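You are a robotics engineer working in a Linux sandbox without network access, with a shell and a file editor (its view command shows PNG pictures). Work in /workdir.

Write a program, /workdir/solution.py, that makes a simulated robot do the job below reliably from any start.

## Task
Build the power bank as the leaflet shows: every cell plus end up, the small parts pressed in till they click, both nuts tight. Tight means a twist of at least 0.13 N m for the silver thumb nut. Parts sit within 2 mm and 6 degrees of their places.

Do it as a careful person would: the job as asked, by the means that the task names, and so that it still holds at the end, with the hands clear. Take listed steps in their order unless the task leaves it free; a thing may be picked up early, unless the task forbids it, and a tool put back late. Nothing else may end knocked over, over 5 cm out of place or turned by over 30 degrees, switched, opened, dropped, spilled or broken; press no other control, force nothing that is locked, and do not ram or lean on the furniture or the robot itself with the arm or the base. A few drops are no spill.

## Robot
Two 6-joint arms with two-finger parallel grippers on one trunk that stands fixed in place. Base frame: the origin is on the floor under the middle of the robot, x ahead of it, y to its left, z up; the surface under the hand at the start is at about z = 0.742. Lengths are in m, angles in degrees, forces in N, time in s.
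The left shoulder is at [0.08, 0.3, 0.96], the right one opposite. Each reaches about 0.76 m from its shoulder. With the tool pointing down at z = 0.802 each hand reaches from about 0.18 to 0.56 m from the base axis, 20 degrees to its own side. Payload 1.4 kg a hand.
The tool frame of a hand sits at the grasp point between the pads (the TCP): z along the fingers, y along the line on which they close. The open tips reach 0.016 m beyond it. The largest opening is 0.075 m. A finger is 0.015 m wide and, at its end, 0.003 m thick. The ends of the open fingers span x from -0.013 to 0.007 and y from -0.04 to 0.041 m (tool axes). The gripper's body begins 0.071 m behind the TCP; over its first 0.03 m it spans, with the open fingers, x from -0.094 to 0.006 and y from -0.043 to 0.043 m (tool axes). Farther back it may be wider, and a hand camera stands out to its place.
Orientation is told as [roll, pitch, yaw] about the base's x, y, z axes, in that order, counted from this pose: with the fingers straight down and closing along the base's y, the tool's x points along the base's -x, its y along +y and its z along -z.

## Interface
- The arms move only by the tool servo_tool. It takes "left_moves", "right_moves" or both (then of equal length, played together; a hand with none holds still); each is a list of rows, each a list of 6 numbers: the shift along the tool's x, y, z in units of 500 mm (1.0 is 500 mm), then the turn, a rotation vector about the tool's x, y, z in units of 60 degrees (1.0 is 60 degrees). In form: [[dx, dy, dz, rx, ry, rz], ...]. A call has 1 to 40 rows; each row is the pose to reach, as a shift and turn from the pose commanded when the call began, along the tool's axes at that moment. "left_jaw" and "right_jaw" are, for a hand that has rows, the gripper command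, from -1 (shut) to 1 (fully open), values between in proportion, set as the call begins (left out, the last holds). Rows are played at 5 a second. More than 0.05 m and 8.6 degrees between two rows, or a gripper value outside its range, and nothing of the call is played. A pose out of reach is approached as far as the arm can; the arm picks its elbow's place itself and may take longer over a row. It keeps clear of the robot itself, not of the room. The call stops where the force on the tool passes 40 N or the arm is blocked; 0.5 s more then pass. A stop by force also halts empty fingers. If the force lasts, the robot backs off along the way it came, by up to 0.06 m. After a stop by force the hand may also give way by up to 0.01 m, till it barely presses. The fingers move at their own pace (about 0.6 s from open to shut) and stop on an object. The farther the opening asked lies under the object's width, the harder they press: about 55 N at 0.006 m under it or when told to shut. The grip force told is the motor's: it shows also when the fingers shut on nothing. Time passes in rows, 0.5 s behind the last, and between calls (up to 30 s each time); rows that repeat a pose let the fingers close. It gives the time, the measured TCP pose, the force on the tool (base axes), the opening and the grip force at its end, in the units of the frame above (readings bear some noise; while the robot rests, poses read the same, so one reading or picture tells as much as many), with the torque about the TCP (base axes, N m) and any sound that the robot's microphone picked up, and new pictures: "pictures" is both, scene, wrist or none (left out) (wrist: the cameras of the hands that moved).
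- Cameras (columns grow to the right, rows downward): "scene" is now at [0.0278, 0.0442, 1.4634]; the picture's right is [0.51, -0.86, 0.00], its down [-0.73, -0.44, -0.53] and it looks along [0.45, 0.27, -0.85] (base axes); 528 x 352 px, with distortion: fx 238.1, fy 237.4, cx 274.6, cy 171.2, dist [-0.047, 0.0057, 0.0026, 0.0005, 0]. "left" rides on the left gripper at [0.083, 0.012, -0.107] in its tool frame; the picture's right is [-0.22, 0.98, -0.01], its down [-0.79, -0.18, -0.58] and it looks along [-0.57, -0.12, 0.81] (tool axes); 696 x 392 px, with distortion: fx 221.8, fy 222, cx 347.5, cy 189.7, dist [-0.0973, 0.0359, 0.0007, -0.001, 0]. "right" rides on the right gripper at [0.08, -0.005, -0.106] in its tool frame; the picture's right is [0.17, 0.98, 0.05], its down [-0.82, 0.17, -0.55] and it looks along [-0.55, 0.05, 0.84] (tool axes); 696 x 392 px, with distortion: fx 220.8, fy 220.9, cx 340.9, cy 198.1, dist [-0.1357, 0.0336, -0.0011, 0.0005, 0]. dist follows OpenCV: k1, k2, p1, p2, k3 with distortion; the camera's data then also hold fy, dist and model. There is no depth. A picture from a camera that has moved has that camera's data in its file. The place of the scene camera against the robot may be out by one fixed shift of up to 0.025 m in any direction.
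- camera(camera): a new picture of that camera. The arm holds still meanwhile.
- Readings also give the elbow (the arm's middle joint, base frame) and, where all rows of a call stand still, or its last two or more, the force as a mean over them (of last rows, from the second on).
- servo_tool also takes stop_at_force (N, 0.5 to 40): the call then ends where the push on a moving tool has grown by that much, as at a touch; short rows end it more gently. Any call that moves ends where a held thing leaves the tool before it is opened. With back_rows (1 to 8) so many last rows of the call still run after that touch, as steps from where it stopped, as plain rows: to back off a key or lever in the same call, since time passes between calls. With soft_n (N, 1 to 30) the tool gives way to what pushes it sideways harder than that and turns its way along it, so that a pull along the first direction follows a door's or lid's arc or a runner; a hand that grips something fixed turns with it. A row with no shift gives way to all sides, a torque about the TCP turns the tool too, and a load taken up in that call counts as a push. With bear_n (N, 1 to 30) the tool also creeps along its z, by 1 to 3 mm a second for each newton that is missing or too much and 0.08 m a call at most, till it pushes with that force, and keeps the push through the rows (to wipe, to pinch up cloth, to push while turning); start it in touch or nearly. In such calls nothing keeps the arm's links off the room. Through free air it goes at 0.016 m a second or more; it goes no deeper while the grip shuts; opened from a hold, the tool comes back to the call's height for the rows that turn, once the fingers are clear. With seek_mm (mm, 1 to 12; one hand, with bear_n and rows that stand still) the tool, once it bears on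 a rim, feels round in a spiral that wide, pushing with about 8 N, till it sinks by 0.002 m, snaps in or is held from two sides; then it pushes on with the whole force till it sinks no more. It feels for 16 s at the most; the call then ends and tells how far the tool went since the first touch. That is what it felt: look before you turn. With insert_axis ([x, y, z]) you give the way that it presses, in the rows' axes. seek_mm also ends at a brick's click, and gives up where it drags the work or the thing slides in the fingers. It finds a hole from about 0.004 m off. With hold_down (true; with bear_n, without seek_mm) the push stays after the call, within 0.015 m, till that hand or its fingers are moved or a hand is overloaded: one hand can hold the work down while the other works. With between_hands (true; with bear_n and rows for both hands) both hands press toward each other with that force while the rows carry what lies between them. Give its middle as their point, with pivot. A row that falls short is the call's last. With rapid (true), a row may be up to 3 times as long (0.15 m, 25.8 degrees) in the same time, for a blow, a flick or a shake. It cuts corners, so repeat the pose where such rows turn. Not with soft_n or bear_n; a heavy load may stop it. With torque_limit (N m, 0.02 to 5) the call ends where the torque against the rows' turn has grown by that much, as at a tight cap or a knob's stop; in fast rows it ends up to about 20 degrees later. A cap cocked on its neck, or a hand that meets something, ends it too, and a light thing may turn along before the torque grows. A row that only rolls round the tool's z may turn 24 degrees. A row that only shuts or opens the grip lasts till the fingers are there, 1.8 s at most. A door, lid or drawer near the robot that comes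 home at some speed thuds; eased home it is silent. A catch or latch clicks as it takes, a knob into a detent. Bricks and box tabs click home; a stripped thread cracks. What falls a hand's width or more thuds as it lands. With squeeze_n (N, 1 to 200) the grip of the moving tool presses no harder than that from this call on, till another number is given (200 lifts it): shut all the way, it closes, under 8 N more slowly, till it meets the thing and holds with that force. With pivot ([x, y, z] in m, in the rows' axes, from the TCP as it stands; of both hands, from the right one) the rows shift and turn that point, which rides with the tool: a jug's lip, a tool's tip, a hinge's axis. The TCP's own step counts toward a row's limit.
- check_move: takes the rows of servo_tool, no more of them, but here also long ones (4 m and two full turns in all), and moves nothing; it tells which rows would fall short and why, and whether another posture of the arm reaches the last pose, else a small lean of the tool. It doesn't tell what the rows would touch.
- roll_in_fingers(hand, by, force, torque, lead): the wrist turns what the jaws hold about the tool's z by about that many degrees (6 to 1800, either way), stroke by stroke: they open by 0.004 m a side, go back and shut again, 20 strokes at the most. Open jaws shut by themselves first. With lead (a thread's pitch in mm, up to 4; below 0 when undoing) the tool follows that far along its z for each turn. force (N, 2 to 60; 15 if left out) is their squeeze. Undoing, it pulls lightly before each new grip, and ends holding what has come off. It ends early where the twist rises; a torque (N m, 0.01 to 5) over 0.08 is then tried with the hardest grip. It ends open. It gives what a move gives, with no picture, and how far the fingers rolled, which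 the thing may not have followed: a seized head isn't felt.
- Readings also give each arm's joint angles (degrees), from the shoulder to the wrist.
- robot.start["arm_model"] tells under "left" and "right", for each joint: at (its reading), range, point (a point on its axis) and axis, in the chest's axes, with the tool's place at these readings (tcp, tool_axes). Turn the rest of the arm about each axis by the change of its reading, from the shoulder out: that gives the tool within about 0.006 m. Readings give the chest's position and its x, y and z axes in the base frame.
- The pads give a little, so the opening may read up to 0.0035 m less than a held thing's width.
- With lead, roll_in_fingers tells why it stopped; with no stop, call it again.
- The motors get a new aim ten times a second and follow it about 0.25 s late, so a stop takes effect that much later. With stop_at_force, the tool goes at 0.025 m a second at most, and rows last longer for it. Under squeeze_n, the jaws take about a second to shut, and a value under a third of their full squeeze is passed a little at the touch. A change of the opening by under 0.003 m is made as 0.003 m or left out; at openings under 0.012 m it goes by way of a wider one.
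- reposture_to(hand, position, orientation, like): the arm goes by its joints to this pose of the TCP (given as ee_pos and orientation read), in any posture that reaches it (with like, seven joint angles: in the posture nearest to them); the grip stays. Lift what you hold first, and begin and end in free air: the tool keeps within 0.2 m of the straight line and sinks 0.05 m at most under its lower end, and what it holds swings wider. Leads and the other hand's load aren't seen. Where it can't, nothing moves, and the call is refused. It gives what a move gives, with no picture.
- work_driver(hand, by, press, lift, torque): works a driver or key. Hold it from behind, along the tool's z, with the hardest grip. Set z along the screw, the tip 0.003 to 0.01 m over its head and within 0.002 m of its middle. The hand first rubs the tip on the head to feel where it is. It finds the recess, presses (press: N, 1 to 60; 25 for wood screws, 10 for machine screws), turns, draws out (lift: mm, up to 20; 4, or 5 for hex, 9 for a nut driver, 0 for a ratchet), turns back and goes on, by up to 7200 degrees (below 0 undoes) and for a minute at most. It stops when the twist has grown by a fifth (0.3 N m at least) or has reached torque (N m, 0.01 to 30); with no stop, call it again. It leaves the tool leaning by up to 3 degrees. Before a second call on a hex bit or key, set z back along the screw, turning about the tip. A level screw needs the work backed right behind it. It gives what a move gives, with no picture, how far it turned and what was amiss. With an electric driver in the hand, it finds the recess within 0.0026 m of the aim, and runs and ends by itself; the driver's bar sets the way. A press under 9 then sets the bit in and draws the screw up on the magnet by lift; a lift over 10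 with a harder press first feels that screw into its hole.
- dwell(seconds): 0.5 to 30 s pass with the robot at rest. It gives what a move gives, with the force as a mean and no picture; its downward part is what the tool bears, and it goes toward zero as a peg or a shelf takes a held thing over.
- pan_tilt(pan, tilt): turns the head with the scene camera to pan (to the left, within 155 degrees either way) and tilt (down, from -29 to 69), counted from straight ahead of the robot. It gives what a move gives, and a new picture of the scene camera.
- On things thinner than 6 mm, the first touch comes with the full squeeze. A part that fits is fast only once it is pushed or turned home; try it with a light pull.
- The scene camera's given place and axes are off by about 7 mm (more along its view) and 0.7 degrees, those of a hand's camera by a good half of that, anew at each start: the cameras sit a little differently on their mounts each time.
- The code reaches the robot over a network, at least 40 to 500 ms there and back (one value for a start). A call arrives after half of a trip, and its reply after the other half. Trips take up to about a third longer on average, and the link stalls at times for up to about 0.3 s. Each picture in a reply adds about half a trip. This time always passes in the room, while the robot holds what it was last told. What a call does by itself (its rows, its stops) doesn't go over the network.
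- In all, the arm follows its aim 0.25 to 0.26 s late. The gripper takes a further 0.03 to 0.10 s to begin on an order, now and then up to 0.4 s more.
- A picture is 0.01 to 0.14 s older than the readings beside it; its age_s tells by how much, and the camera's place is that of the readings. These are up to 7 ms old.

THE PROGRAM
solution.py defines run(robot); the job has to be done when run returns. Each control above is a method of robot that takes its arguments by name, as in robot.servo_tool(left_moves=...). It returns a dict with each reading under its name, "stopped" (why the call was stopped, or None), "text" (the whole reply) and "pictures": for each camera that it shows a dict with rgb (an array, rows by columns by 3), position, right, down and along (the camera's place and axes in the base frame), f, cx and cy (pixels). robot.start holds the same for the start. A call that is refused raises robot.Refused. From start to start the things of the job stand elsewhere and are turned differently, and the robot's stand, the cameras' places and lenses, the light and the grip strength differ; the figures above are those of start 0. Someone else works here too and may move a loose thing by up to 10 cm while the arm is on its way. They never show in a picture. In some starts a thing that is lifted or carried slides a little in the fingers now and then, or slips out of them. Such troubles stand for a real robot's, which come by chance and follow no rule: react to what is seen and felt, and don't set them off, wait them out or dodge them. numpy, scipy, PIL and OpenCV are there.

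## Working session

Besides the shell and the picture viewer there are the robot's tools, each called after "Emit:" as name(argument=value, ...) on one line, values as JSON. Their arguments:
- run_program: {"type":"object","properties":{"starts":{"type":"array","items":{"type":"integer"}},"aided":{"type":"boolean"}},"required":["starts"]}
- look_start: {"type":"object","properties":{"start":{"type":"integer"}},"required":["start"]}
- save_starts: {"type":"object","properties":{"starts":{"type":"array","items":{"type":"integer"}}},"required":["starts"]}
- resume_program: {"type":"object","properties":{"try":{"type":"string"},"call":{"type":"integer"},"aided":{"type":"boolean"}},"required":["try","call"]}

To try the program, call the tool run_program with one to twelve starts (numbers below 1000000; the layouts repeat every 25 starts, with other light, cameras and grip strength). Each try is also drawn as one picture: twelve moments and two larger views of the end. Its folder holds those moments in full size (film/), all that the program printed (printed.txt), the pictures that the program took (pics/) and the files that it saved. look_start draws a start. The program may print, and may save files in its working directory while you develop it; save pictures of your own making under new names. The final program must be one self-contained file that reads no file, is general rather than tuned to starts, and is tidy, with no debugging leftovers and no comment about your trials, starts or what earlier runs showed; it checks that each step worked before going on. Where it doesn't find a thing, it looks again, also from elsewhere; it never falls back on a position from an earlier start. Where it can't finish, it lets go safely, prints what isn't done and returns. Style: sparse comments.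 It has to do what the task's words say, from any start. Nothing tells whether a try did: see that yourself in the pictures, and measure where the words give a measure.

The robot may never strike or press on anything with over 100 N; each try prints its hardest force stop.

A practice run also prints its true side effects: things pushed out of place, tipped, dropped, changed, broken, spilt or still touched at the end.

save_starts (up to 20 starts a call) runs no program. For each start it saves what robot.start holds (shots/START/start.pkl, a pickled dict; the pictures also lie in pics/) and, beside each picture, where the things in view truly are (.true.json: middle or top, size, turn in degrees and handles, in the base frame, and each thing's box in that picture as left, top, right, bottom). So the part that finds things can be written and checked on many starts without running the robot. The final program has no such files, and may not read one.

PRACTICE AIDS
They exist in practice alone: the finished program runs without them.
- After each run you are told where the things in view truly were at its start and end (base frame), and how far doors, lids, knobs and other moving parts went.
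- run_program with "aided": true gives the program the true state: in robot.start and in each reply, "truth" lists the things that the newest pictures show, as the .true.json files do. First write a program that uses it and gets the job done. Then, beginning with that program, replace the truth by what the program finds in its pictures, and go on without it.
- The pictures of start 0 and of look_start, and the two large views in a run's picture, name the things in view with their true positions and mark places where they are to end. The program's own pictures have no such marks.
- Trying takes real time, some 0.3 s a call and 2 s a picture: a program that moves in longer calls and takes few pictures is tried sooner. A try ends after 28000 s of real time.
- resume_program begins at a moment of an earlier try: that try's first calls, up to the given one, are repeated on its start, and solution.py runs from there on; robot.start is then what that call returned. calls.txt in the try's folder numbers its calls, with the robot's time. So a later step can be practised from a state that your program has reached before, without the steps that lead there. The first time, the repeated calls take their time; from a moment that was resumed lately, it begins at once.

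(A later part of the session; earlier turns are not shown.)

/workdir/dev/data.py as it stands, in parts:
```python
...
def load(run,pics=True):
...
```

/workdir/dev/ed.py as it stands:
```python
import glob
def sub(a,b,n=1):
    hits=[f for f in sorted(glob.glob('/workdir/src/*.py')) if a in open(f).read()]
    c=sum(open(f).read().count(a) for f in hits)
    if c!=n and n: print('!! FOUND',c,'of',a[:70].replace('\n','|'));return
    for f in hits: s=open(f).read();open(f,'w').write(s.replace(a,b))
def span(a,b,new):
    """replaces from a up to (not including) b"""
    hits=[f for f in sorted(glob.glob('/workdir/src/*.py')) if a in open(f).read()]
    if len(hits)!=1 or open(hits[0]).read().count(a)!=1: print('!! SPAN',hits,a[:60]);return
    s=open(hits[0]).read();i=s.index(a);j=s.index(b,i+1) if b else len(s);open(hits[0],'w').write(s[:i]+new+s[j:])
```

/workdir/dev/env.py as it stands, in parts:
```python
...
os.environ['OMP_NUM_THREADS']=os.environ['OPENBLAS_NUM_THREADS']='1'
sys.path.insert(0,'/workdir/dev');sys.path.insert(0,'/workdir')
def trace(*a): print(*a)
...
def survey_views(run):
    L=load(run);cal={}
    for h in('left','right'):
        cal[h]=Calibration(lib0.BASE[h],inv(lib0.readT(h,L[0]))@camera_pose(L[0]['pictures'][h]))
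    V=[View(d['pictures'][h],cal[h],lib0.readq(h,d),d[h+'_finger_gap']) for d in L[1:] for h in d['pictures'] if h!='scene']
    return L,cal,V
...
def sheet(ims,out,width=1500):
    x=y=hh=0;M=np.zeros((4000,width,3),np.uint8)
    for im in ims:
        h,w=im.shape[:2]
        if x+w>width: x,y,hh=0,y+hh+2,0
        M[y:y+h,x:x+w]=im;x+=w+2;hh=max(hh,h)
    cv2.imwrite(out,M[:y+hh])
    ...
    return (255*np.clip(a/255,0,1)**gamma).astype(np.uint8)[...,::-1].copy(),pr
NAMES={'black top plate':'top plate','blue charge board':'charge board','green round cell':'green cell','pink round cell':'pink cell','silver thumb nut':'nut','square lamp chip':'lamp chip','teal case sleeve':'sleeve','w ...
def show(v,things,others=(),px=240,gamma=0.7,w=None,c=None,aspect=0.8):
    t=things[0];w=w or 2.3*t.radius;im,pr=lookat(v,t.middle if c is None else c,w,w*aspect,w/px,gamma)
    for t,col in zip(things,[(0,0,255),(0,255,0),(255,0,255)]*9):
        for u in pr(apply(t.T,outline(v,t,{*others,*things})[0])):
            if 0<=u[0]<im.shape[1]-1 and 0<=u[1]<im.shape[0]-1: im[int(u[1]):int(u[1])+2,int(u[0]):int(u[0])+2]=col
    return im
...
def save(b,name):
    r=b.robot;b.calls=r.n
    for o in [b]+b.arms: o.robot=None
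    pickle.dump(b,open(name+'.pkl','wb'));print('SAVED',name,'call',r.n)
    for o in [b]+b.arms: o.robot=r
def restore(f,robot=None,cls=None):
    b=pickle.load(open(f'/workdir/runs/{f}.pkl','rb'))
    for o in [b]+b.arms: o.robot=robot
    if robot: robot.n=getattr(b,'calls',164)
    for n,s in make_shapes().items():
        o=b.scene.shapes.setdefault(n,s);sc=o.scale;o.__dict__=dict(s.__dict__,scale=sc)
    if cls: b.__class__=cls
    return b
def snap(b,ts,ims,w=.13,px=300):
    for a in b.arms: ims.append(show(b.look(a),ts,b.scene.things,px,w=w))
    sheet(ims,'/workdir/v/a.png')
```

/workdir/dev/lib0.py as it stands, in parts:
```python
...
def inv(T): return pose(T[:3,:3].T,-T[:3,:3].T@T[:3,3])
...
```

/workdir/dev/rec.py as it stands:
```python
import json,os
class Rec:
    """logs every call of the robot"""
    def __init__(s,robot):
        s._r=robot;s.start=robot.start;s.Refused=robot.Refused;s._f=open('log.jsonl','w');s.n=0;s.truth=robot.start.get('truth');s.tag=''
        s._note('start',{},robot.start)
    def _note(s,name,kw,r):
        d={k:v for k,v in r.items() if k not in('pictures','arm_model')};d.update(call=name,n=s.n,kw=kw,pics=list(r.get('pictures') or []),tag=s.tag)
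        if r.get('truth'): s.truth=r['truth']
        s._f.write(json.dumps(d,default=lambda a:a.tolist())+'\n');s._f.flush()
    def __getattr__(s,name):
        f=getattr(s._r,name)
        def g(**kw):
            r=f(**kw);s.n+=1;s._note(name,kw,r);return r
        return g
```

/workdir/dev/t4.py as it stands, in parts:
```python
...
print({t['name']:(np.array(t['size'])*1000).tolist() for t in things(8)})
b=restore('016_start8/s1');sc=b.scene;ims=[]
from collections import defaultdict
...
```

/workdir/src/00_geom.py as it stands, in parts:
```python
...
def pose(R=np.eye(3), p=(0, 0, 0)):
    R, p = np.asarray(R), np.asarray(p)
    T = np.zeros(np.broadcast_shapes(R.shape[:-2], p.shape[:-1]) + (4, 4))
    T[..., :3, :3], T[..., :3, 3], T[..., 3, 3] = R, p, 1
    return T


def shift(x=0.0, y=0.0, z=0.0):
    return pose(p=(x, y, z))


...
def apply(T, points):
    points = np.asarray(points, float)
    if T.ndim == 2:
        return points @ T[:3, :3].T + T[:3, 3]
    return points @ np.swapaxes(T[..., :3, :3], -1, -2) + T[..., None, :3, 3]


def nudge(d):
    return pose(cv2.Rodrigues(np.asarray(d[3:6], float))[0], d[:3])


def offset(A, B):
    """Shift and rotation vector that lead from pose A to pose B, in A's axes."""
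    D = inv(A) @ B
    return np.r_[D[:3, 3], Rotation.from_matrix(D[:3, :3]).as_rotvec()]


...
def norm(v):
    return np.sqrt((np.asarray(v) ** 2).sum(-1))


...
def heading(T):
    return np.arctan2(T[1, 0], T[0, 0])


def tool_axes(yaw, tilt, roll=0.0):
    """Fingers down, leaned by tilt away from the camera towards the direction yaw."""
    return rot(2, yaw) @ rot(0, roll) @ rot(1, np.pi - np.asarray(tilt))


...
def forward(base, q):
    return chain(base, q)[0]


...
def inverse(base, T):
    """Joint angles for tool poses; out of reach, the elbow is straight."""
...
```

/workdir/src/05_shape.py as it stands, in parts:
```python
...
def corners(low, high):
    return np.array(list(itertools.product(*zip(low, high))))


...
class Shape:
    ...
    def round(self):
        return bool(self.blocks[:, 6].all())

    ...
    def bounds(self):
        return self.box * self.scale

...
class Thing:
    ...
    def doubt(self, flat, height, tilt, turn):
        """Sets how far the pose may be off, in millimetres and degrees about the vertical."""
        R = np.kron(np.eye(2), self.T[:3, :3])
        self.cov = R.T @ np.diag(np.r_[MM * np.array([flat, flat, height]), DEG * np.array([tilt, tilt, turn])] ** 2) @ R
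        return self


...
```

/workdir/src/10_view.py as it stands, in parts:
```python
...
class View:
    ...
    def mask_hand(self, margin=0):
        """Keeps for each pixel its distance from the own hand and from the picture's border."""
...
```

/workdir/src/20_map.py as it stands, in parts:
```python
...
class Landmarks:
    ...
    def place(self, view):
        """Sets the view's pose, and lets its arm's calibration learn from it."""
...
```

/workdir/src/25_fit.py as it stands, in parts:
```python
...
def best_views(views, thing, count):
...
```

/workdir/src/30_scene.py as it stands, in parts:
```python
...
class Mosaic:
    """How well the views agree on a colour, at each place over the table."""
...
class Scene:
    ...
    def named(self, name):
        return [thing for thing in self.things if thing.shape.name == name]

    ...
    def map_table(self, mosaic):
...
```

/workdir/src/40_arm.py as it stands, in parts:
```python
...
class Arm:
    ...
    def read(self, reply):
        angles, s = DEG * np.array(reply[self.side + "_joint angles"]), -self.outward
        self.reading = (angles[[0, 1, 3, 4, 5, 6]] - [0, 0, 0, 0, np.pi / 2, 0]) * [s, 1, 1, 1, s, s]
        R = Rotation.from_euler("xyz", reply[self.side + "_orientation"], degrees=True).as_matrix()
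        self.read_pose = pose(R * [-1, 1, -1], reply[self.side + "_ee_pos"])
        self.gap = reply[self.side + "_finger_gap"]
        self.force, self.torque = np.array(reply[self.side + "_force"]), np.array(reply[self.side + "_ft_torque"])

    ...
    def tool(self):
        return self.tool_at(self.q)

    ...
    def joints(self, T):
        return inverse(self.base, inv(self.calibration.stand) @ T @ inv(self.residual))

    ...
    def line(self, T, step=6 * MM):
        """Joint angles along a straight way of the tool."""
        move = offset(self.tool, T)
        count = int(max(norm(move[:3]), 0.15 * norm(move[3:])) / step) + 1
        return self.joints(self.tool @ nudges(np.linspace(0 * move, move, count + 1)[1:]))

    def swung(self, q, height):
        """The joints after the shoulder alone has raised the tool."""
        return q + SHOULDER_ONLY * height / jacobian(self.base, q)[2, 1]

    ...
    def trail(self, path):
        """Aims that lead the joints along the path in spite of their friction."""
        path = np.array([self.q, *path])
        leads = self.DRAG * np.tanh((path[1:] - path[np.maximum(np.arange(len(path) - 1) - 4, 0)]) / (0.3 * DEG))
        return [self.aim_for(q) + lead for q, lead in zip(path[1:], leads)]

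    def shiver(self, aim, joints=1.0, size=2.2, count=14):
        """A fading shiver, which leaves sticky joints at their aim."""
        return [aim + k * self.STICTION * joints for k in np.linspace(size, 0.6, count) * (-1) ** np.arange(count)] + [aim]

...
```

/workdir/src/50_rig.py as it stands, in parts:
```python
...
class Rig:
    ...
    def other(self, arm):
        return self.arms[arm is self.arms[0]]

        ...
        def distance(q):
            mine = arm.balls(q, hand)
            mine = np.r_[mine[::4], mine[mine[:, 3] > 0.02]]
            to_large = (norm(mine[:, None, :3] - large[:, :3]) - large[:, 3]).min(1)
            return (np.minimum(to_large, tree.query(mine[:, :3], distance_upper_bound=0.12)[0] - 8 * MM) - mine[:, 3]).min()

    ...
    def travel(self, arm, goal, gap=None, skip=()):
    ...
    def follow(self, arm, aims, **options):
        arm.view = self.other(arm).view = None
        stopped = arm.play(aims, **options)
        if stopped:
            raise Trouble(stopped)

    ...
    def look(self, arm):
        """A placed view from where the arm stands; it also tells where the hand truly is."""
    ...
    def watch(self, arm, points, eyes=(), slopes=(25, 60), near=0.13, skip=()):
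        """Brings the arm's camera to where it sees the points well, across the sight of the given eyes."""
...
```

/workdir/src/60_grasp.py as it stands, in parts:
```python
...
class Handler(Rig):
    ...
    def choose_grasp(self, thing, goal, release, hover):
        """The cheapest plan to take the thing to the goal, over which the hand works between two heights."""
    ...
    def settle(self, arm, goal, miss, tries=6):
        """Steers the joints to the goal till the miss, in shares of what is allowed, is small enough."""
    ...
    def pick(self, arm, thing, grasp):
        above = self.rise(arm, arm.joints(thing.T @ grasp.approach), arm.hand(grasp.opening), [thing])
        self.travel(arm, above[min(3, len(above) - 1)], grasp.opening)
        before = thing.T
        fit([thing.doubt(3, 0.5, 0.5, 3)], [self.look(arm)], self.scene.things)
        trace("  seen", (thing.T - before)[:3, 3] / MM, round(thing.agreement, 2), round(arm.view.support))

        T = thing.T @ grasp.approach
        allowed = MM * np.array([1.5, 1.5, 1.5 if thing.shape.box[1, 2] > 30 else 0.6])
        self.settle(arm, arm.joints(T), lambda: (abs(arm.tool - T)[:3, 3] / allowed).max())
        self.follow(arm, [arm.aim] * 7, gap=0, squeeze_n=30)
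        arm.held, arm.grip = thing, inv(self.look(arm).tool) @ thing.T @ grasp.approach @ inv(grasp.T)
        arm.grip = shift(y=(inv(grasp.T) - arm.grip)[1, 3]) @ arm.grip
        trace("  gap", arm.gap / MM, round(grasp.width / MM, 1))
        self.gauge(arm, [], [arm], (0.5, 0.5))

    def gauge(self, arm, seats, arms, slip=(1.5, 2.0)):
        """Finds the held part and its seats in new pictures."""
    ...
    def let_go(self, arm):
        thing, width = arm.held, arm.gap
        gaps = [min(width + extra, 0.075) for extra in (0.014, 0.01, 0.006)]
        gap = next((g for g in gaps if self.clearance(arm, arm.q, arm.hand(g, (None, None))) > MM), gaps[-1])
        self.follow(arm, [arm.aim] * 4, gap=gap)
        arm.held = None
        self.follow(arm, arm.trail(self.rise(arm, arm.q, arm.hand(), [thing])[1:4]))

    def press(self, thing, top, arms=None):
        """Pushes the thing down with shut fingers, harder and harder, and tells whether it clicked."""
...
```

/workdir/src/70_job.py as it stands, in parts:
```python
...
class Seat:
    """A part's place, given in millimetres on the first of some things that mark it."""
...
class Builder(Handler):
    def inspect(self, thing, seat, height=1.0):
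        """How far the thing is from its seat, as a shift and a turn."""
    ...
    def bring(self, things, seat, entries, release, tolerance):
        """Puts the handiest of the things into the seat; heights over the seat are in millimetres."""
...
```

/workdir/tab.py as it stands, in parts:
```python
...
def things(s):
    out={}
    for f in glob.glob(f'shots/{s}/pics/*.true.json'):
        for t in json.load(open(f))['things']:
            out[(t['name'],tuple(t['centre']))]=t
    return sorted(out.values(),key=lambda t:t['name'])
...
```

View /workdir/v/b.png

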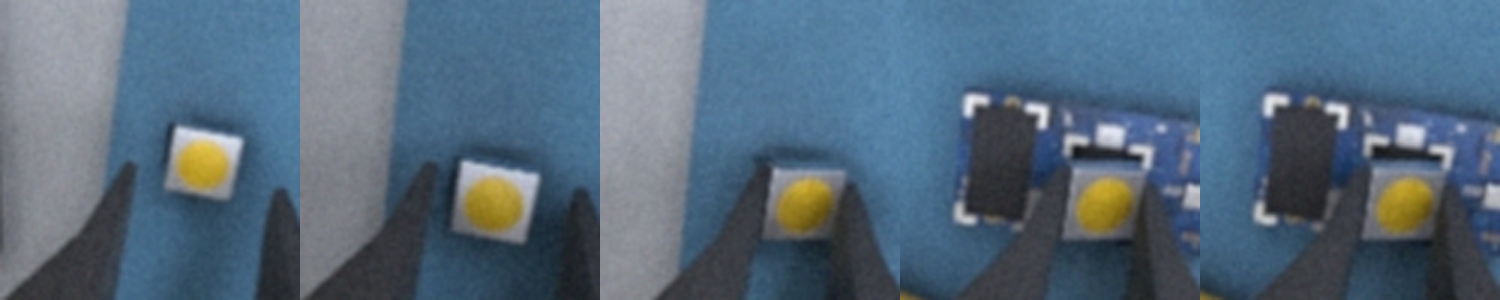

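```bash
cd /workdir && cat >> dev/rec.py <<'E'
    def tr(s,key):
        return ' '.join(f"[{' '.join(str(round(1000*x)) for x in t['centre'])} z{round(1000*t['foot_top_z'][0])}-{round(1000*t['foot_top_z'][1])} T{t['tilt']} y{t['yaw']:.0f}]" for t in s.truth or [] if key in t['name'])
E
cat > solution.py <<'E'
import sys; sys.path.insert(0,'/workdir/dev')
from env import *
import env
from rec import Rec
np.set_printoptions(precision=1)
def run(robot):
    env.trace=lambda *a:str(a[0]).strip() in('miss','gauge') or print(*a)
    robot=Rec(robot);b=restore('016_start8/s0',robot,Builder);robot.n=45;sc=b.scene;H=sc.holder;ims=[];N=lambda n:sc.named(n)[0]
    for v in sc.views: v.__dict__.pop('colours',0)
    C=N('lamp chip');a=b.arms[1];o=b.arms[0];first=True
    for turn in (0,90):
      yaw=min((heading(C.T)+k*np.pi/2 for k in range(-4,4)),key=lambda y:abs(y-(turn-37)*DEG))
      for i,(tip,sq) in enumerate(((1,5),(0,5),(1,5),(0,30),(2,5),(1,30))):
        def goal():
            pad=PAD@tool_axes(0,10*DEG).T;z=tip*MM-pad[:,2].min();t=pad[(pad[:,2]+z>0)&(pad[:,2]+z<5*MM)]
            return pose(rot(2,yaw),C.T[:3,3])@pose(tool_axes(0,10*DEG),(-t[:,0].mean(),0,z))
        if i==0: b.travel(a,a.joints(shift(z=.02)@goal()),.03)
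        if first: b.watch(o,apply(C.T,corners(*C.shape.bounds())),[b.look(a).eye],slopes=(15,30),skip=[C]);first=False
        fit([C.doubt(3,1,0.5,3)],[b.look(a),b.look(o)],sc.things)
        T=goal();b.settle(a,a.joints(T),lambda:(abs(a.tool-T)[:3,3]/MM/[1.5,1.5,.6]).max())
        e=offset(T,a.tool)/np.repeat([MM,DEG],3)
        b.follow(a,[a.aim]*10,gap=0,squeeze_n=sq);t1=robot.tr('chip');g=a.gap
        b.follow(a,[a.aim]*3,gap=0,squeeze_n=30);t2=robot.tr('chip');g2=a.gap
        if i in(0,5): snap(b,[C],ims,w=.05,px=180)
        b.follow(a,[a.aim]*4,gap=.03)
        print(turn,tip,sq,e,t1,g,t2,g2,robot.tr('chip'))
E
rm v/a.png
```

```text
(no output)
```

Emit:
resume_program(try="016_start8", call=45, aided=true)

```text
start 8: the program crashed; ended at 82 s after 0 calls; force stops 0; side effects: none; picture: runs/025_start8/film.png
truly, at the start (base frame, m): pink round cell middle [0.51, 0.075, 0.782], turned -61.0 degrees; pink round cell middle [0.47, 0.046, 0.782], turned 116.0 degrees; pink round cell middle [0.481, 0.116, 0.782], turned -127.0 degrees; pink round cell middle [0.43, 0.017, 0.782], turned 120.0 degrees; green round cell middle [0.551, 0.105, 0.782], turned 103.0 degrees; green round cell middle [0.4, 0.057, 0.782], turned 96.0 degrees; green round cell middle [0.661, 0.178, 0.777], turned -135.0 degrees; green round cell middle [0.441, 0.086, 0.782], turned -55.0 degrees; teal case sleeve middle [0.647, 0.036, 0.78], turned -39.0 degrees; yellow contact plate middle [0.448, -0.35, 0.758], turned 30.0 degrees; black top plate middle [0.598, -0.185, 0.759], turned -141.0 degrees; blue charge board middle [0.4, -0.287, 0.758], turned -132.0 degrees; white port block middle [0.27, -0.231, 0.752], turned 150.0 degrees; square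 lamp chip middle [0.331, -0.384, 0.758], turned 53.0 degrees; silver thumb nut middle [0.374, 0.0, 0.751], turned 23.0 degrees; silver thumb nut middle [0.391, -0.139, 0.751], turned 63.0 degrees
truly, at the end (base frame, m): pink round cell middle [0.51, 0.075, 0.782], turned -61.0 degrees; pink round cell middle [0.47, 0.046, 0.782], turned 116.0 degrees; pink round cell middle [0.481, 0.116, 0.782], turned -127.0 degrees; pink round cell middle [0.43, 0.017, 0.782], turned 120.0 degrees; green round cell middle [0.551, 0.105, 0.782], turned 103.0 degrees; green round cell middle [0.4, 0.057, 0.782], turned 96.0 degrees; green round cell middle [0.661, 0.178, 0.777], turned -135.0 degrees; green round cell middle [0.441, 0.086, 0.782], turned -55.0 degrees; teal case sleeve middle [0.647, 0.036, 0.78], turned -39.0 degrees; yellow contact plate middle [0.448, -0.35, 0.758], turned 30.0 degrees; black top plate middle [0.598, -0.185, 0.759], turned -141.0 degrees; blue charge board middle [0.4, -0.287, 0.758], turned -132.0 degrees; white port block middle [0.27, -0.231, 0.752], turned 150.0 degrees; square lamp chip middle [0.331, -0.384, 0.758], turned 53.0 degrees; silver thumb nut middle [0.374, 0.0, 0.751], turned 23.0 degrees; silver thumb nut middle [0.391, -0.139, 0.751], turned 63.0 degrees
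Traceback (most recent call last):
  File "solution.py", line 17, in run
    if i==0: b.travel(a,a.joints(shift(z=.02)@goal()),.03)
             ~~~~~~~~^^^^^^^^^^^^^^^^^^^^^^^^^^^^^^^^^^^^^
  File "/workdir/src/50_rig.py", line 130, in travel
    way = self.route(arm, goal, hand, skip)
  File "/workdir/src/50_rig.py", line 100, in route
    up, down = (list(itertools.takewhile(lambda q: apart(q) > distance, self.rise(arm, q, balls, skip)))
    ^^^^^^^^
  File "/workdir/src/50_rig.py", line 100, in <genexpr>
    up, down = (list(itertools.takewhile(lambda q: apart(q) > distance, self.rise(arm, q, balls, skip)))
                                                                        ~~~~~~~~~^^^^^^^^^^^^^^^^^^^^^
  File "/workdir/src/50_rig.py", line 67, in rise
    path, wanted = [q], min(self.clearance(arm, q, hand, skip), 0.012)
                            ~~~~~~~~~~~~~~^^^^^^^^^^^^^^^^^^^^
  File "/workdir/src/50_rig.py", line 48, in clearance
    return self.scene.clearance(arm.balls(q, hand), (*skip, *(a.held for a in self.arms)))
           ~~~~~~~~~~~~~~~~~~~~^^^^^^^^^^^^^^^^^^^^^^^^^^^^^^^^^^^^^^^^^^^^^^^^^^^^^^^^^^^
  File "/workdir/src/30_scene.py", line 123, in clearance
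    for thing in self.things + self.boards + self.risers:
                                             ^^^^^^^^^^^
AttributeError: 'Scene' object has no attribute 'risers'
```

```bash
cd /workdir && python - <<'E'
import sys; sys.path.insert(0,'/workdir/dev')
from env import *
b=restore('016_start8/s0',None,Builder);sc=b.scene;N=lambda n:sc.named(n)[0]
for v in sc.views: v.__dict__.pop('colours',0)
P,B=N('top plate'),N('charge board');B.T=shift(z=.0016)@B.T;fit([B.doubt(1,1,1,1)],best_views(sc.views,B,8));sc.map_table(Mosaic(sc.views,*sc.AREA))
b.calls=45;pickle.dump(b,open('runs/016_start8/s1.pkl','wb'))
for t in sc.things: print(t,(t.T[:3,3]-[0,0,sc.level])/MM,round(heading(t.T)/DEG))
E
python - <<'E'
s=open('/workdir/solution.py').read().replace('016_start8/s0','016_start8/s1');open('/workdir/solution.py','w').write(s)
E
```

```text
holder [ 475.66 -143.04    7.91] -129
pink cell [425.94  11.23   4.18] 3
pink cell [467.58  40.95   4.43] 0
pink cell [508.    69.74   4.62] 8
pink cell [478.57 110.22   4.59] 6
green cell [397.56  52.59   4.15] 9
green cell [660.37 169.34   0.73] -9
green cell [548.09  98.3    4.56] 1
green cell [438.27  81.58   4.33] 11
sleeve [644.01  28.36  -0.25] 141
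contact plate [ 438.97 -355.02   11.02] 30
top plate [ 591.25 -192.03   11.4 ] -141
charge board [ 392.11 -291.37   11.58] -133
lamp chip [ 322.31 -387.78   10.81] 53
port block [ 263.16 -233.73   -0.46] 150
button [ 491.84 -243.68    0.18] 2
nut [ 385.22 -144.27   -0.56] 2
nut [370.53  -5.22  -0.92] 4
dome [382.23 -99.37   0.44] 2
```

Emit:
resume_program(try="016_start8", call=45, aided=true)

```text
start 8: the program ran to its end; ended at 272 s after 111 calls; force stops 0; side effects: the hand isn't clear of pb led; picture: runs/026_start8/film.png
truly, at the start (base frame, m): pink round cell middle [0.51, 0.075, 0.782], turned -61.0 degrees; pink round cell middle [0.47, 0.046, 0.782], turned 116.0 degrees; pink round cell middle [0.481, 0.116, 0.782], turned -127.0 degrees; pink round cell middle [0.43, 0.017, 0.782], turned 120.0 degrees; green round cell middle [0.551, 0.105, 0.782], turned 103.0 degrees; green round cell middle [0.4, 0.057, 0.782], turned 96.0 degrees; green round cell middle [0.661, 0.178, 0.777], turned -135.0 degrees; green round cell middle [0.441, 0.086, 0.782], turned -55.0 degrees; teal case sleeve middle [0.647, 0.036, 0.78], turned -39.0 degrees; yellow contact plate middle [0.448, -0.35, 0.758], turned 30.0 degrees; black top plate middle [0.598, -0.185, 0.759], turned -141.0 degrees; blue charge board middle [0.4, -0.287, 0.758], turned -132.0 degrees; white port block middle [0.27, -0.231, 0.752], turned 150.0 degrees; square lamp chip middle [0.331, -0.384, 0.758], turned 53.0 degrees; silver thumb nut middle [0.374, 0.0, 0.751], turned 23.0 degrees; silver thumb nut middle [0.391, -0.139, 0.751], turned 63.0 degrees
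truly, at the end (base frame, m): green round cell middle [0.551, 0.105, 0.782], turned 103.0 degrees; green round cell middle [0.661, 0.178, 0.777], turned -135.0 degrees; teal case sleeve middle [0.647, 0.036, 0.78], turned -39.0 degrees; yellow contact plate middle [0.447, -0.351, 0.758], turned 31.0 degrees; black top plate middle [0.598, -0.185, 0.759], turned -141.0 degrees; blue charge board middle [0.399, -0.289, 0.758], turned -132.0 degrees; white port block middle [0.27, -0.231, 0.752], turned 150.0 degrees; square lamp chip middle [0.335, -0.385, 0.758], turned 172.0 degrees; silver thumb nut middle [0.374, 0.0, 0.751], turned 23.0 degrees; silver thumb nut middle [0.391, -0.139, 0.751], turned 63.0 degrees; white lamp dome middle [0.388, -0.095, 0.754], turned -4.0 degrees; red push button middle [0.499, -0.238, 0.752], turned -12.0 degrees; blue parts mat middle [0.38, -0.338, 0.75], turned -126.0 degrees; new phone screen middle [0.255, -0.453, 0.758], turned 147.0 degrees; black cell base middle [0.481, -0.137, 0.802], turned -128.0 degrees; gold phone body middle [0.202, -0.535, 0.76], turned 147.0 degrees
0 1 5 [ 1.1  0.2 -0.5 -0.   0.1 -0.4] [332 -383 758 z755-761 T0 y54] 0.0177 [332 -383 758 z755-761 T0 y54] 0.0168 [333 -381 757 z748-766 T47 y53]
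0 0 5 [ 1.5  0.6 -0.8 -0.1  0.3 -0.3] [334 -382 758 z749-767 T90 y179] 0.0057 [334 -382 758 z749-767 T90 y-177] 0.0051 [334 -382 758 z749-767 T90 y171]
0 1 5 [ 0.3  0.8 -0.5 -0.1 -0.  -0.2] [334 -383 758 z749-767 T89 y59] 0.0057 [334 -383 758 z749-767 T89 y58] 0.0051 [334 -383 758 z749-767 T90 y171]
0 0 30 [-0.1 -0.   0.6  0.1  0.2  0.3] [335 -380 758 z749-767 T88 y52] 0.0165 [335 -380 758 z749-767 T88 y52] 0.0165 [336 -380 758 z749-767 T90 y-149]
0 2 5 [ 1.2  0.3 -0.4 -0.   0.2 -0. ] [334 -383 758 z749-767 T89 y53] 0.0057 [334 -383 758 z749-767 T89 y53] 0.0051 [334 -383 758 z749-767 T90 y171]
0 1 30 [ 0.9  0.6 -0.1  0.   0.1 -0. ] [333 -384 758 z749-767 T90 y-137] 0.0051 [333 -384 758 z749-767 T90 y-139] 0.0051 [333 -384 758 z749-767 T90 y172]
90 1 5 [ 0.4  0.2 -0.6  0.1 -0.   0.1] [333 -384 758 z749-767 T90 y150] 0.018 [333 -384 758 z749-767 T90 y149] 0.0174 [333 -384 758 z749-767 T90 y172]
90 0 5 [-0.6  0.2 -0.2  0.  -0.1 -0.3] [334 -384 758 z749-767 T90 y-128] 0.018 [333 -384 758 z749-767 T90 y168] 0.0174 [333 -384 758 z749-767 T90 y172]
90 1 5 [-0.1  1.  -0.5  0.  -0.1 -0.1] [333 -384 758 z749-767 T90 y138] 0.0177 [333 -384 758 z749-767 T90 y139] 0.0171 [333 -384 758 z749-767 T90 y172]
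90 0 30 [-0.9  0.2  0.4 -0.  -0.1 -0.2] [334 -385 758 z749-767 T90 y88] 0.0174 [334 -385 758 z749-767 T90 y94] 0.0171 [334 -385 758 z749-767 T90 y176]
90 2 5 [-0.8  1.4  0.7 -0.2 -0.2 -0.1] [334 -385 758 z749-767 T90 y139] 0.0174 [334 -384 758 z749-767 T90 y153] 0.0171 [334 -384 758 z749-767 T90 y172]
90 1 30 [-0.8 -0.3  0.2  0.  -0.1 -0.3] [335 -385 758 z749-767 T90 y127] 0.0171 [335 -385 758 z749-767 T90 y129] 0.0171 [335 -385 758 z749-767 T90 y172]
```

View /workdir/v/a.png

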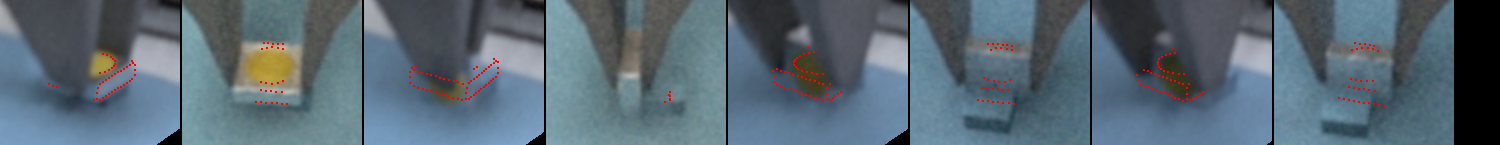

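```bash
cd /workdir && cat >> dev/env.py <<'E'
def placed(b,run,calls=None):
    """the hand pictures of a run, placed by the landmarks of state b: {call: view}"""
    out={}
    for d in load(f'/workdir/runs/{run}',False)[1:]:
        for a in b.arms:
            if a.side in d['pictures'] and (calls is None or d['n'] in calls):
                p=d['pictures'][a.side];p['rgb']=cv2.imread(p['file'])[...,::-1].copy();a.read(d)
                v=View(p,a.calibration,a.reading,a.gap);v.mask_hand(2);b.scene.landmarks.place(v);v.side=a.side;out[d['n']]=v
    return out
E
python - <<'E'
import sys; sys.path.insert(0,'/workdir/dev')
from env import *
import json
print([ (d['n'],d['pics']) for d in map(json.loads,open('runs/024_start8/log.jsonl'))][:3])
E
ls runs/024_start8/pics | head -3; ls runs/016_start8/pics | head -8
```

```text
[(0, []), (46, []), (47, ['right'])]
061_right.json
061_right.png
064_right.json
000_left.json
000_left.png
000_right.json
000_right.png
000_scene.json
000_scene.png
004_scene.json
004_scene.png
```

```bash
cd /workdir && python - <<'E'
import sys; sys.path.insert(0,'/workdir/dev')
from env import *
b=restore('016_start8/s1',None,Builder);sc=b.scene;N=lambda n:sc.named(n)[0];C=N('lamp chip')
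V=placed(b,'024_start8',range(50,62));ims=[]
for n,v in V.items():
    if n in(53,55,56): ims.append(show(v,[C],[],300,w=.05))
print([(n,v.side) for n,v in V.items()])
V=placed(b,'026_start8',range(45,75))
print([(n,v.side) for n,v in V.items()])
for n,v in list(V.items())[1:9]: ims.append(show(v,[C],[],300,w=.05))
sheet(ims,'v/a.png')
E
```

```text
[(51, 'right'), (53, 'right'), (56, 'left'), (57, 'right'), (59, 'right'), (61, 'right')]
[(47, 'right'), (50, 'right'), (51, 'left'), (53, 'right'), (56, 'left'), (57, 'right'), (59, 'right'), (60, 'left'), (62, 'right'), (66, 'right'), (67, 'left'), (69, 'right'), (73, 'right'), (74, 'left')]
```

View /workdir/v/a.png

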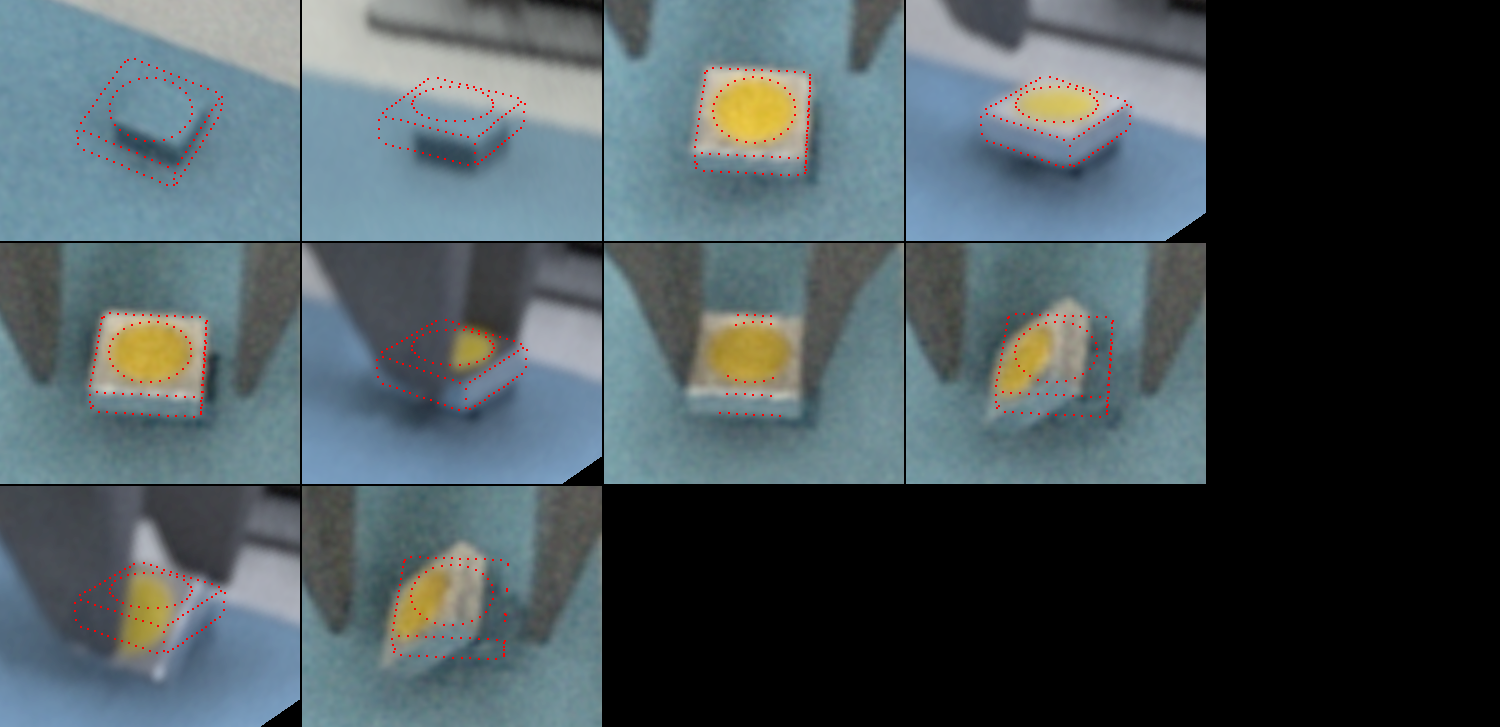

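```bash
cd /workdir && cat > dev/fake.py <<'E'
from env import *
class Fake:
    """kinematic stand-in for smoke tests"""
    class Refused(Exception): pass
    def __init__(s): s.n=0;s.truth=[];s.rows=0
    def bind(s,b):
        s.b=b;s.cmd={a.side:a.command for a in b.arms};s.gap={a.side:a.gap for a in b.arms};return b
    def tr(s,k): return ''
    def reply(s,text=''):
        r={'text':text,'stopped':None};s.n+=1
        for a in s.b.arms:
            q=inverse(a.base,s.cmd[a.side])-a.bias;T=forward(a.base,q);k=-a.outward
            j=q*[k,1,1,1,k,k]+[0,0,0,0,np.pi/2,0]
            r.update({a.side+'_joint angles':np.insert(j,2,0)/DEG,a.side+'_orientation':Rotation.from_matrix(T[:3,:3]*[-1,1,-1]).as_euler('xyz',degrees=True),a.side+'_ee_pos':T[:3,3],
               a.side+'_finger_gap':s.gap[a.side],a.side+'_force':[0,0,0],a.side+'_ft_torque':[0,0,0]})
        return r
    def servo_tool(s,**kw):
        for a in s.b.arms:
            rows=kw.get(a.side+'_moves')
            if rows:
                assert len(rows)<=40;s.rows+=len(rows)
                s.cmd[a.side]=s.cmd[a.side]@nudge(np.array(rows[-1])*np.repeat([.5,60*DEG],3))
                if a.side+'_jaw' in kw:
                    g=(kw[a.side+'_jaw']+1)*.0375
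                    if g==0 and s.gap[a.side]>0:
                        P=apply(a.tool,PAD[::7]);ys=np.arange(0,.037,.00025)
                        g=max([2*ys[k].max() for t in s.b.scene.things if t.shape.name in PARTS and norm(t.middle-a.tool[:3,3])<t.radius+.02 for k in [t.shape.distance(t.T,P[:,None]+ys[:,None]*a.tool[:3,1]).min(0)<0] if k.any()]+[0])
                    s.gap[a.side]=g
        return s.reply('click')
    def camera(s,camera):
        a=s.b.arms[camera=='right'];L=a.lens;r=s.reply()
        r['pictures']={camera:dict(rgb=np.full((L.size[1],L.size[0],3),128,np.uint8),f=L.f[0],fy=L.f[1],cx=L.centre[0],cy=L.centre[1],dist=L.dist)};return r
def begin(robot,state,cls=None):
    from rec import Rec
    fake=robot is None;robot=Fake() if fake else Rec(robot);b=restore(state,robot,cls or Builder)
    for v in b.scene.views: v.__dict__.pop('colours',0)
    if fake: robot.bind(b)
    return robot,b
E
python - <<'E'
import sys; sys.path.insert(0,'/workdir/dev')
from ed import *
sub("""        self.follow(arm, [arm.aim] * 7, gap=0, squeeze_n=30)
""","""        self.follow(arm, [arm.aim] * 9, gap=0, squeeze_n=6)
        self.follow(arm, [arm.aim] * 2, gap=0, squeeze_n=30)
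""")
E
cat > solution.py <<'E'
import sys; sys.path.insert(0,'/workdir/dev')
from fake import *
import env
np.set_printoptions(precision=1)
def run(robot):
    env.trace=lambda *a:str(a[0]).strip() in('miss','gauge') or print(*a)
    robot,b=begin(robot,'023_start8/cont');sc=b.scene;H=sc.holder;ims=[];N=lambda n:sc.named(n)[0]
    P,B,K=N('top plate'),N('charge board'),N('contact plate')
    s1=restore('016_start8/s1').scene;B.T=s1.named('charge board')[0].T;sc.risers,sc.bare=s1.risers,s1.bare
    for t,seat,en,rel,tol,top in((B,Seat([K],(0,0),4),[2],0,[.7],(0,0,2.4)),(N('lamp chip'),Seat([B],LAMP_AT,2.4),[2],0,[.7],(0,0,5.5)),(N('port block'),Seat([B],PORT_AT,2.4),[2],0,[.7],(0,0,15)),
        (N('sleeve'),Seat([H],(0,0),19),[54,3],0,[2,.8],0),(P,Seat([H],(0,0),89),[10],0,[.7],0)):
      try:
        key=t.shape.name
        for a in b.arms: a.heard=''
        try: a,t=b.bring([t],seat,en,rel,tol)
        finally: [b.look(a) for a in b.arms];snap(b,[t,seat.things[0]],ims,px=370,w=.1 if top else .15);print(robot.tr(key))
        b.let_go(a);print('click' in a.heard,robot.tr(key));b.inspect(t,seat,3)
        if top: b.press(t,np.array(top)*t.shape.scale);b.inspect(t,seat,2);print(robot.tr(key))
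      except Trouble as e: print(e);break
      save(b,t.shape.name[:3])
if __name__=='__main__': os.chdir('/tmp');run(None)
E
time python solution.py 2>&1 | cut -c1-150 | tail -30
```

```text
   depth [-1.1  0.9 -4.5 -1.1  0.9 -4.6] [0 0 0]

True 
  inspect port block [ 0.  -0.   1.5  0.   0.   0. ] 0.0 0.0 [25.3 -0.3 78.5]
   press 6 [0 0 0] [ -9.2  -7.  -25.8] True
  inspect port block [-0.  0.  1.  0.  0.  0.] 0.0 0.0 [25.3 -0.3 78. ]

SAVED por call 541
stopover sleeve left 2.1 9.1 [300.  -70.  739.8]
  seen [0. 0. 0.] 0.0 0
  gap 53.0 53.4
sleeve right 0.7 lean 10
  seen [0. 0. 0.] 0.0 0
  gap 53.0 53.4
   depth [ -2.7   1.5  -8.6  -2.7   1.5 -10.9] [0 0 0]
   depth [ -3.7   2.1  -8.6  -3.7   2.1 -10.9] [0 0 0]
   depth [-1.7  0.9 -4.  -1.7  1.  -5.1] [0 0 0]

True 
  inspect sleeve [ 0.  -0.   1.5  0.   0.   0. ] 0.0 0.0 [ 0.  -0.  20.5]
SAVED sle call 593
top plate right 1.5 lean 25
  seen [0. 0. 0.] 0.0 0
  gap 53.0 53.4
   depth [  2.1  -1.4 -10.8   2.1  -1.3  -8.6] [0 0 0]
   depth [ 1.  -0.6 -5.1  1.  -0.6 -4. ] [0 0 0]

True 
  inspect top plate [-0.  -0.   1.5  0.   0.   0. ] 0.0 0.0 [ 0.  -0.  90.5]
SAVED top call 618
real	0m18.831s
user	0m18.639s
sys	0m0.190s
```

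Emit:
resume_program(try="023_start8", call=435, aided=true)

```text
start 8: the program ran to its end; ended at 1384 s after 272 calls; force stops 0; side effects: pb sleeve is still touched; pb base is still touched; picture: runs/027_start8/film.png
truly, at the start (base frame, m): pink round cell middle [0.51, 0.075, 0.782], turned -61.0 degrees; pink round cell middle [0.47, 0.046, 0.782], turned 116.0 degrees; pink round cell middle [0.481, 0.116, 0.782], turned -127.0 degrees; pink round cell middle [0.43, 0.017, 0.782], turned 120.0 degrees; green round cell middle [0.551, 0.105, 0.782], turned 103.0 degrees; green round cell middle [0.4, 0.057, 0.782], turned 96.0 degrees; green round cell middle [0.661, 0.178, 0.777], turned -135.0 degrees; green round cell middle [0.441, 0.086, 0.782], turned -55.0 degrees; teal case sleeve middle [0.647, 0.036, 0.78], turned -39.0 degrees; yellow contact plate middle [0.448, -0.35, 0.758], turned 30.0 degrees; black top plate middle [0.598, -0.185, 0.759], turned -141.0 degrees; blue charge board middle [0.4, -0.287, 0.758], turned -132.0 degrees; white port block middle [0.27, -0.231, 0.752], turned 150.0 degrees; square lamp chip middle [0.331, -0.384, 0.758], turned 53.0 degrees; silver thumb nut middle [0.374, 0.0, 0.751], turned 23.0 degrees; silver thumb nut middle [0.391, -0.139, 0.751], turned 63.0 degrees
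truly, at the end (base frame, m): green round cell middle [0.466, -0.138, 0.789], turned 0.0 degrees; green round cell middle [0.492, -0.106, 0.789], turned 91.0 degrees; green round cell middle [0.479, -0.122, 0.789], turned -75.0 degrees; teal case sleeve middle [0.237, -0.067, 0.858], turned 86.0 degrees; yellow contact plate middle [0.482, -0.137, 0.824], turned -129.0 degrees; black top plate middle [0.598, -0.185, 0.759], turned -141.0 degrees; blue charge board middle [0.489, -0.13, 0.83], turned -137.0 degrees; square lamp chip middle [0.482, -0.137, 0.834], turned 48.0 degrees; silver thumb nut middle [0.374, 0.0, 0.751], turned 23.0 degrees; silver thumb nut middle [0.391, -0.139, 0.751], turned 63.0 degrees; white lamp dome middle [0.388, -0.095, 0.754], turned -4.0 degrees; black cell base middle [0.481, -0.137, 0.802], turned -128.0 degrees; wooden cell block middle [0.473, 0.081, 0.753], turned -143.0 degrees; blue parts mat middle [0.382, -0.335, 0.75], turned -127.0 degrees; small blue mat middle [0.601, -0.184, 0.75], turned -136.0 degrees
 chip right 2.2 lean 0
  seen [-0.1 -0.1  0.1] 0.93 45
  gap 17.1 17.8
   depth [ 1.5 -0.1  1.7  1.5 -0.1  1.7] [0.9 1.1 2.7]
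   depth [ 1.  -0.2  1.1  1.  -0.3  1.2] [-1.7 -1.1  3.6]
   depth [0.4 0.  1.9 0.4 0.  1.9] [-4.  -1.9  1.4]
   depth [0.7 1.  1.8 0.7 1.  1.8] [2.6 0.6 1.4]
   depth [ 0.6 -0.3  0.3  0.6 -0.3  0.3] [ 0.2 -0.3  2.4]
[483 -135 835 z831-839 T5 y51]
False [482 -135 834 z829-840 T14 y50]
  inspect lamp chip [ 0.1  0.3  2.8 -1.1 -2.3 -1.1] 0.52 0.73 [-1.6 -0.5 80.7]
   press 6 [-4.4 -1.7  4. ] [-1.5  1.1 -1.5] False
   press 12 [ 2.8  1.3 14.7] [-4.   0.1 -3.5] False
   press 18 [-2.9 -1.4 18.3] [-3.7  2.  -4.6] False
   press 24 [ 1.6  0.6 23.9] [-6.1  0.7 -6.9] False
   press 30 [-2.4 -1.4 28. ] [ -7.3  -0.4 -12.4] False
  inspect lamp chip [-0.4 -0.6  2.2 -1.4 -3.4  1. ] 0.55 0.75 [ 0.2 -0.  80.2]
[481 -136 834 z829-840 T14 y50]
SAVED lam call 565
port block right 2.6 lean 0
  seen [0.  0.3 0.2] 0.96 29
  gap 29.1 29.7
   depth [ 0.7 -0.9  0.   0.7 -0.9  0.1] [ 0.  -0.2  1.4]
   depth [ 0.1 -0.7  0.3  0.1 -0.8  0.3] [-1.9 -0.5  0.6]
   depth [ 0.2 -1.2 -0.3  0.2 -1.1 -0.3] [3.9 1.3 1.5]
   depth [ 0.8  0.9 -0.4  0.8  0.9 -0.4] [5.9 2.1 2.8]
   depth [ 1.7 -1.6 -1.7  1.7 -1.7 -1.5] [-2.2 -0.1  0.5]
   depth [-0.   0.7 -1.5 -0.   0.6 -1.6] [-0.4  0.1  0. ]
[467 -159 838 z830-846 T3 y-129]
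False [462 -165 835 z825-845 T72 y-129]
  inspect port block [ 1.7  1.5  4.   0.9 -0.8  0.8] 0.12 0.21 [27.3  2.  82.7]
   press 6 [-0.9 -0.6  6.5] [-13.   -4.7  -6.9] False
   press 12 [ 5.4  0.2 14.2] [-13.1  -5.3  -8.1] False
   press 18 [-2.6 -0.2 15. ] [-11.9  -6.8  -8.9] False
   press 24 [ 3.   0.4 24.4] [-14.6  -6.3 -11.7] False
   press 30 [ 3.1  0.8 28.7] [-14.8  -7.8 -15.8] False
  inspect port block [ 4.1  1.5 -0.7 -0.1  1.1  2.3] 0.17 0.3 [31.2  1.7 77.5]
[462 -164 835 z825-845 T74 y-129]
SAVED por call 642
sleeve right 8.9 lean 65
  seen [ 0.2  0.2 -0.5] 0.81 63
  gap 54.0 53.4
   depth [ -17.9 -115.7  181.7  -46.5 -145.1  111.8] [ 1.7  2.3 -1.7]
   depth [  -9.2 -111.4  190.6  -39.8 -142.8  119.2] [ 1.   1.4 -1.1]
   depth [ 292.3  -26.9  320.4  243.9 -117.1  295.2] [ 0.  -0.3 -2.9]
   depth [ 296.1  -25.5  314.7  246.  -117.4  291.2] [ 0.6  0.  -2.4]
STOP stopped in row 23 (right hand): the arm was blocked (forearm on something outside); the commanded pose is now the measured one
[237 -67 858 z816-900 T86 y86]
stopped in row 23 (right hand): the arm was blocked (forearm on something outside); the commanded pose is now the measured one
```

```bash
cd /workdir && head -22 runs/027_start8/printed.txt
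```

```text
charge board right 5.4 lean 5
  seen [-0.2 -0.2  0.5] 0.8 83
  gap 34.8 35.6
   depth [-1.9  0.1  1.5 -1.9  0.3  1.1] [-2.9 -1.4  1.1]
   depth [-0.9 -0.   1.3 -0.9  0.2  1.1] [-5.5 -1.7  1.1]
   depth [1.2 0.3 0.8 1.2 0.2 1. ] [-3.1 -1.1  2.1]
   depth [ 0.6 -0.2  0.6  0.6 -0.4  0.8] [-0.5 -0.2  1.1]
   depth [-0.2  0.5  1.1 -0.2  0.6  0.9] [ 0.1 -0.2  5.2]
[483 -136 830 z826-834 T1 y-129]
False [483 -136 830 z827-833 T1 y-129]
  inspect charge board [-2.4  0.7  2.  -0.3  0.5 -0.5] 0.36 0.64 [-1.2  0.3 75.8]
   press 6 [-4.  -1.7  7.1] [-1.  -0.1 -1.5] False
   press 12 [ 2.2  1.4 14.4] [-2.5 -0.8 -2.6] False
   press 18 [ 0.1 -0.3 17.8] [-1.6 -0.3 -3.7] False
   press 24 [ 1.3  0.  23.6] [-2.7 -1.4 -6.2] False
   press 30 [-1.1 -0.4 29. ] [ -4.3  -1.4 -11.4] False
  inspect charge board [-1.8  1.4  1.5  0.3  0.5  0.2] 0.42 0.51 [-0.7  1.1 75. ]
[482 -135 830 z827-833 T1 y-129]
SAVED cha call 500
lamp chip right 2.2 lean 0
  seen [-0.1 -0.1  0.1] 0.93 45
  gap 17.1 17.8
```

View /workdir/v/a.png

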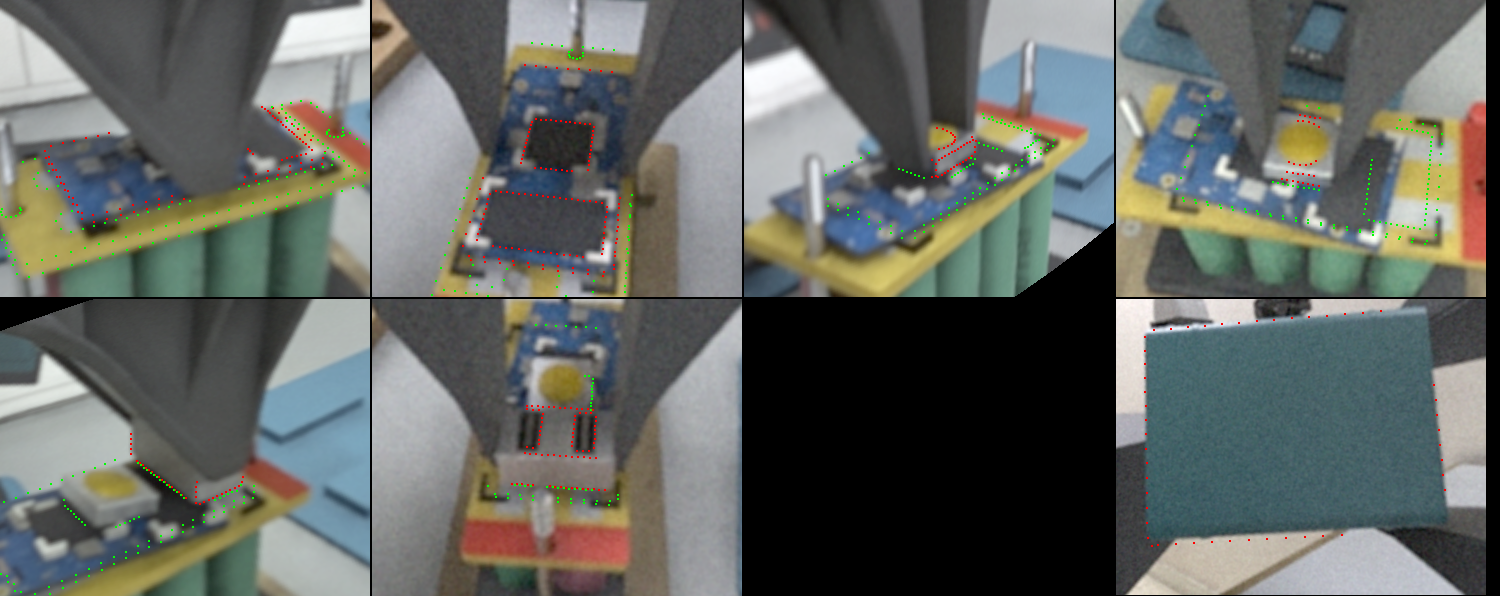

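```bash
cd /workdir && cat > solution.py <<'E'
import sys; sys.path.insert(0,'/workdir/dev')
from fake import *
import env
np.set_printoptions(precision=1)
def run(robot):
    env.trace=lambda *a:str(a[0]).strip() in('miss','gauge') or print(*a)
    robot,b=begin(robot,'023_start8/cont');sc=b.scene;H=sc.holder;ims=[];N=lambda n:sc.named(n)[0]
    P,B,K=N('top plate'),N('charge board'),N('contact plate')
    s1=restore('016_start8/s1').scene;B.T=s1.named('charge board')[0].T;sc.risers,sc.bare=s1.risers,s1.bare
    PINCHES['charge board']=[(0,0,0,36,-0.3,2,0)];seat=Seat([K],(0,0),4)
    _,_,a,g,_=b.choose_grasp(B,seat.at(),0,.01);b.pick(a,B,g);b.travel(a,a.joints(seat.at(.01)@inv(a.grip)))
    b.watch(b.other(a),apply(seat.at(),corners(*B.shape.bounds())),[b.look(a).eye],skip=[B]);b.gauge(a,[K],b.arms);b.gauge(a,[K],b.arms)
    save(b,'held')
    def where(): b.look(a);return offset(seat.at(),B.T)/np.repeat([MM,DEG],3)
    for off in((1.5,1.5),(-1.5,1),(0,0)):
        T=seat.at(.005)@shift(off[0]*MM,off[1]*MM)@inv(a.grip)
        b.settle(a,a.joints(T),lambda:norm((a.tool-T)[:2,3])/MM);print('before',where(),robot.tr('board'))
        p0=a.reading
        r=robot.servo_tool(right_moves=[[0]*6]*3,bear_n=10,seek_mm=4,insert_axis=(-a.read_pose[2,:3]).tolist());a.read(r);a.view=b.other(a).view=None
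        print(r['stopped'],'|',r['text'][:330].replace('\n',' '));print('after',where(),a.force,robot.tr('board'));snap(b,[B,K],ims,px=370,w=.1)
        a.aim=a.reading+a.bias;a.command=forward(a.base,a.aim)
        b.follow(a,np.linspace(a.aim,a.swung(a.aim,.05),10));b.follow(a,a.shiver(a.aim))
        print('cmd was',(forward(a.base,a.reading+a.bias)-a.command)[:3,3]/MM)
        a.aim=a.reading+a.bias;a.command=forward(a.base,a.aim)
        b.follow(a,a.trail(a.line(seat.at(.008)@inv(a.grip))));b.gauge(a,[K],b.arms)
if __name__=='__main__': os.chdir('/tmp');run(None)
E
python solution.py 2>&1 | cut -c1-150 | tail -3; rm v/a.png
```

```text
None | click
after [ 0. -0.  5. -0. -0. -0.] [0 0 0] 
cmd was [ 0. -0.  0.]
```

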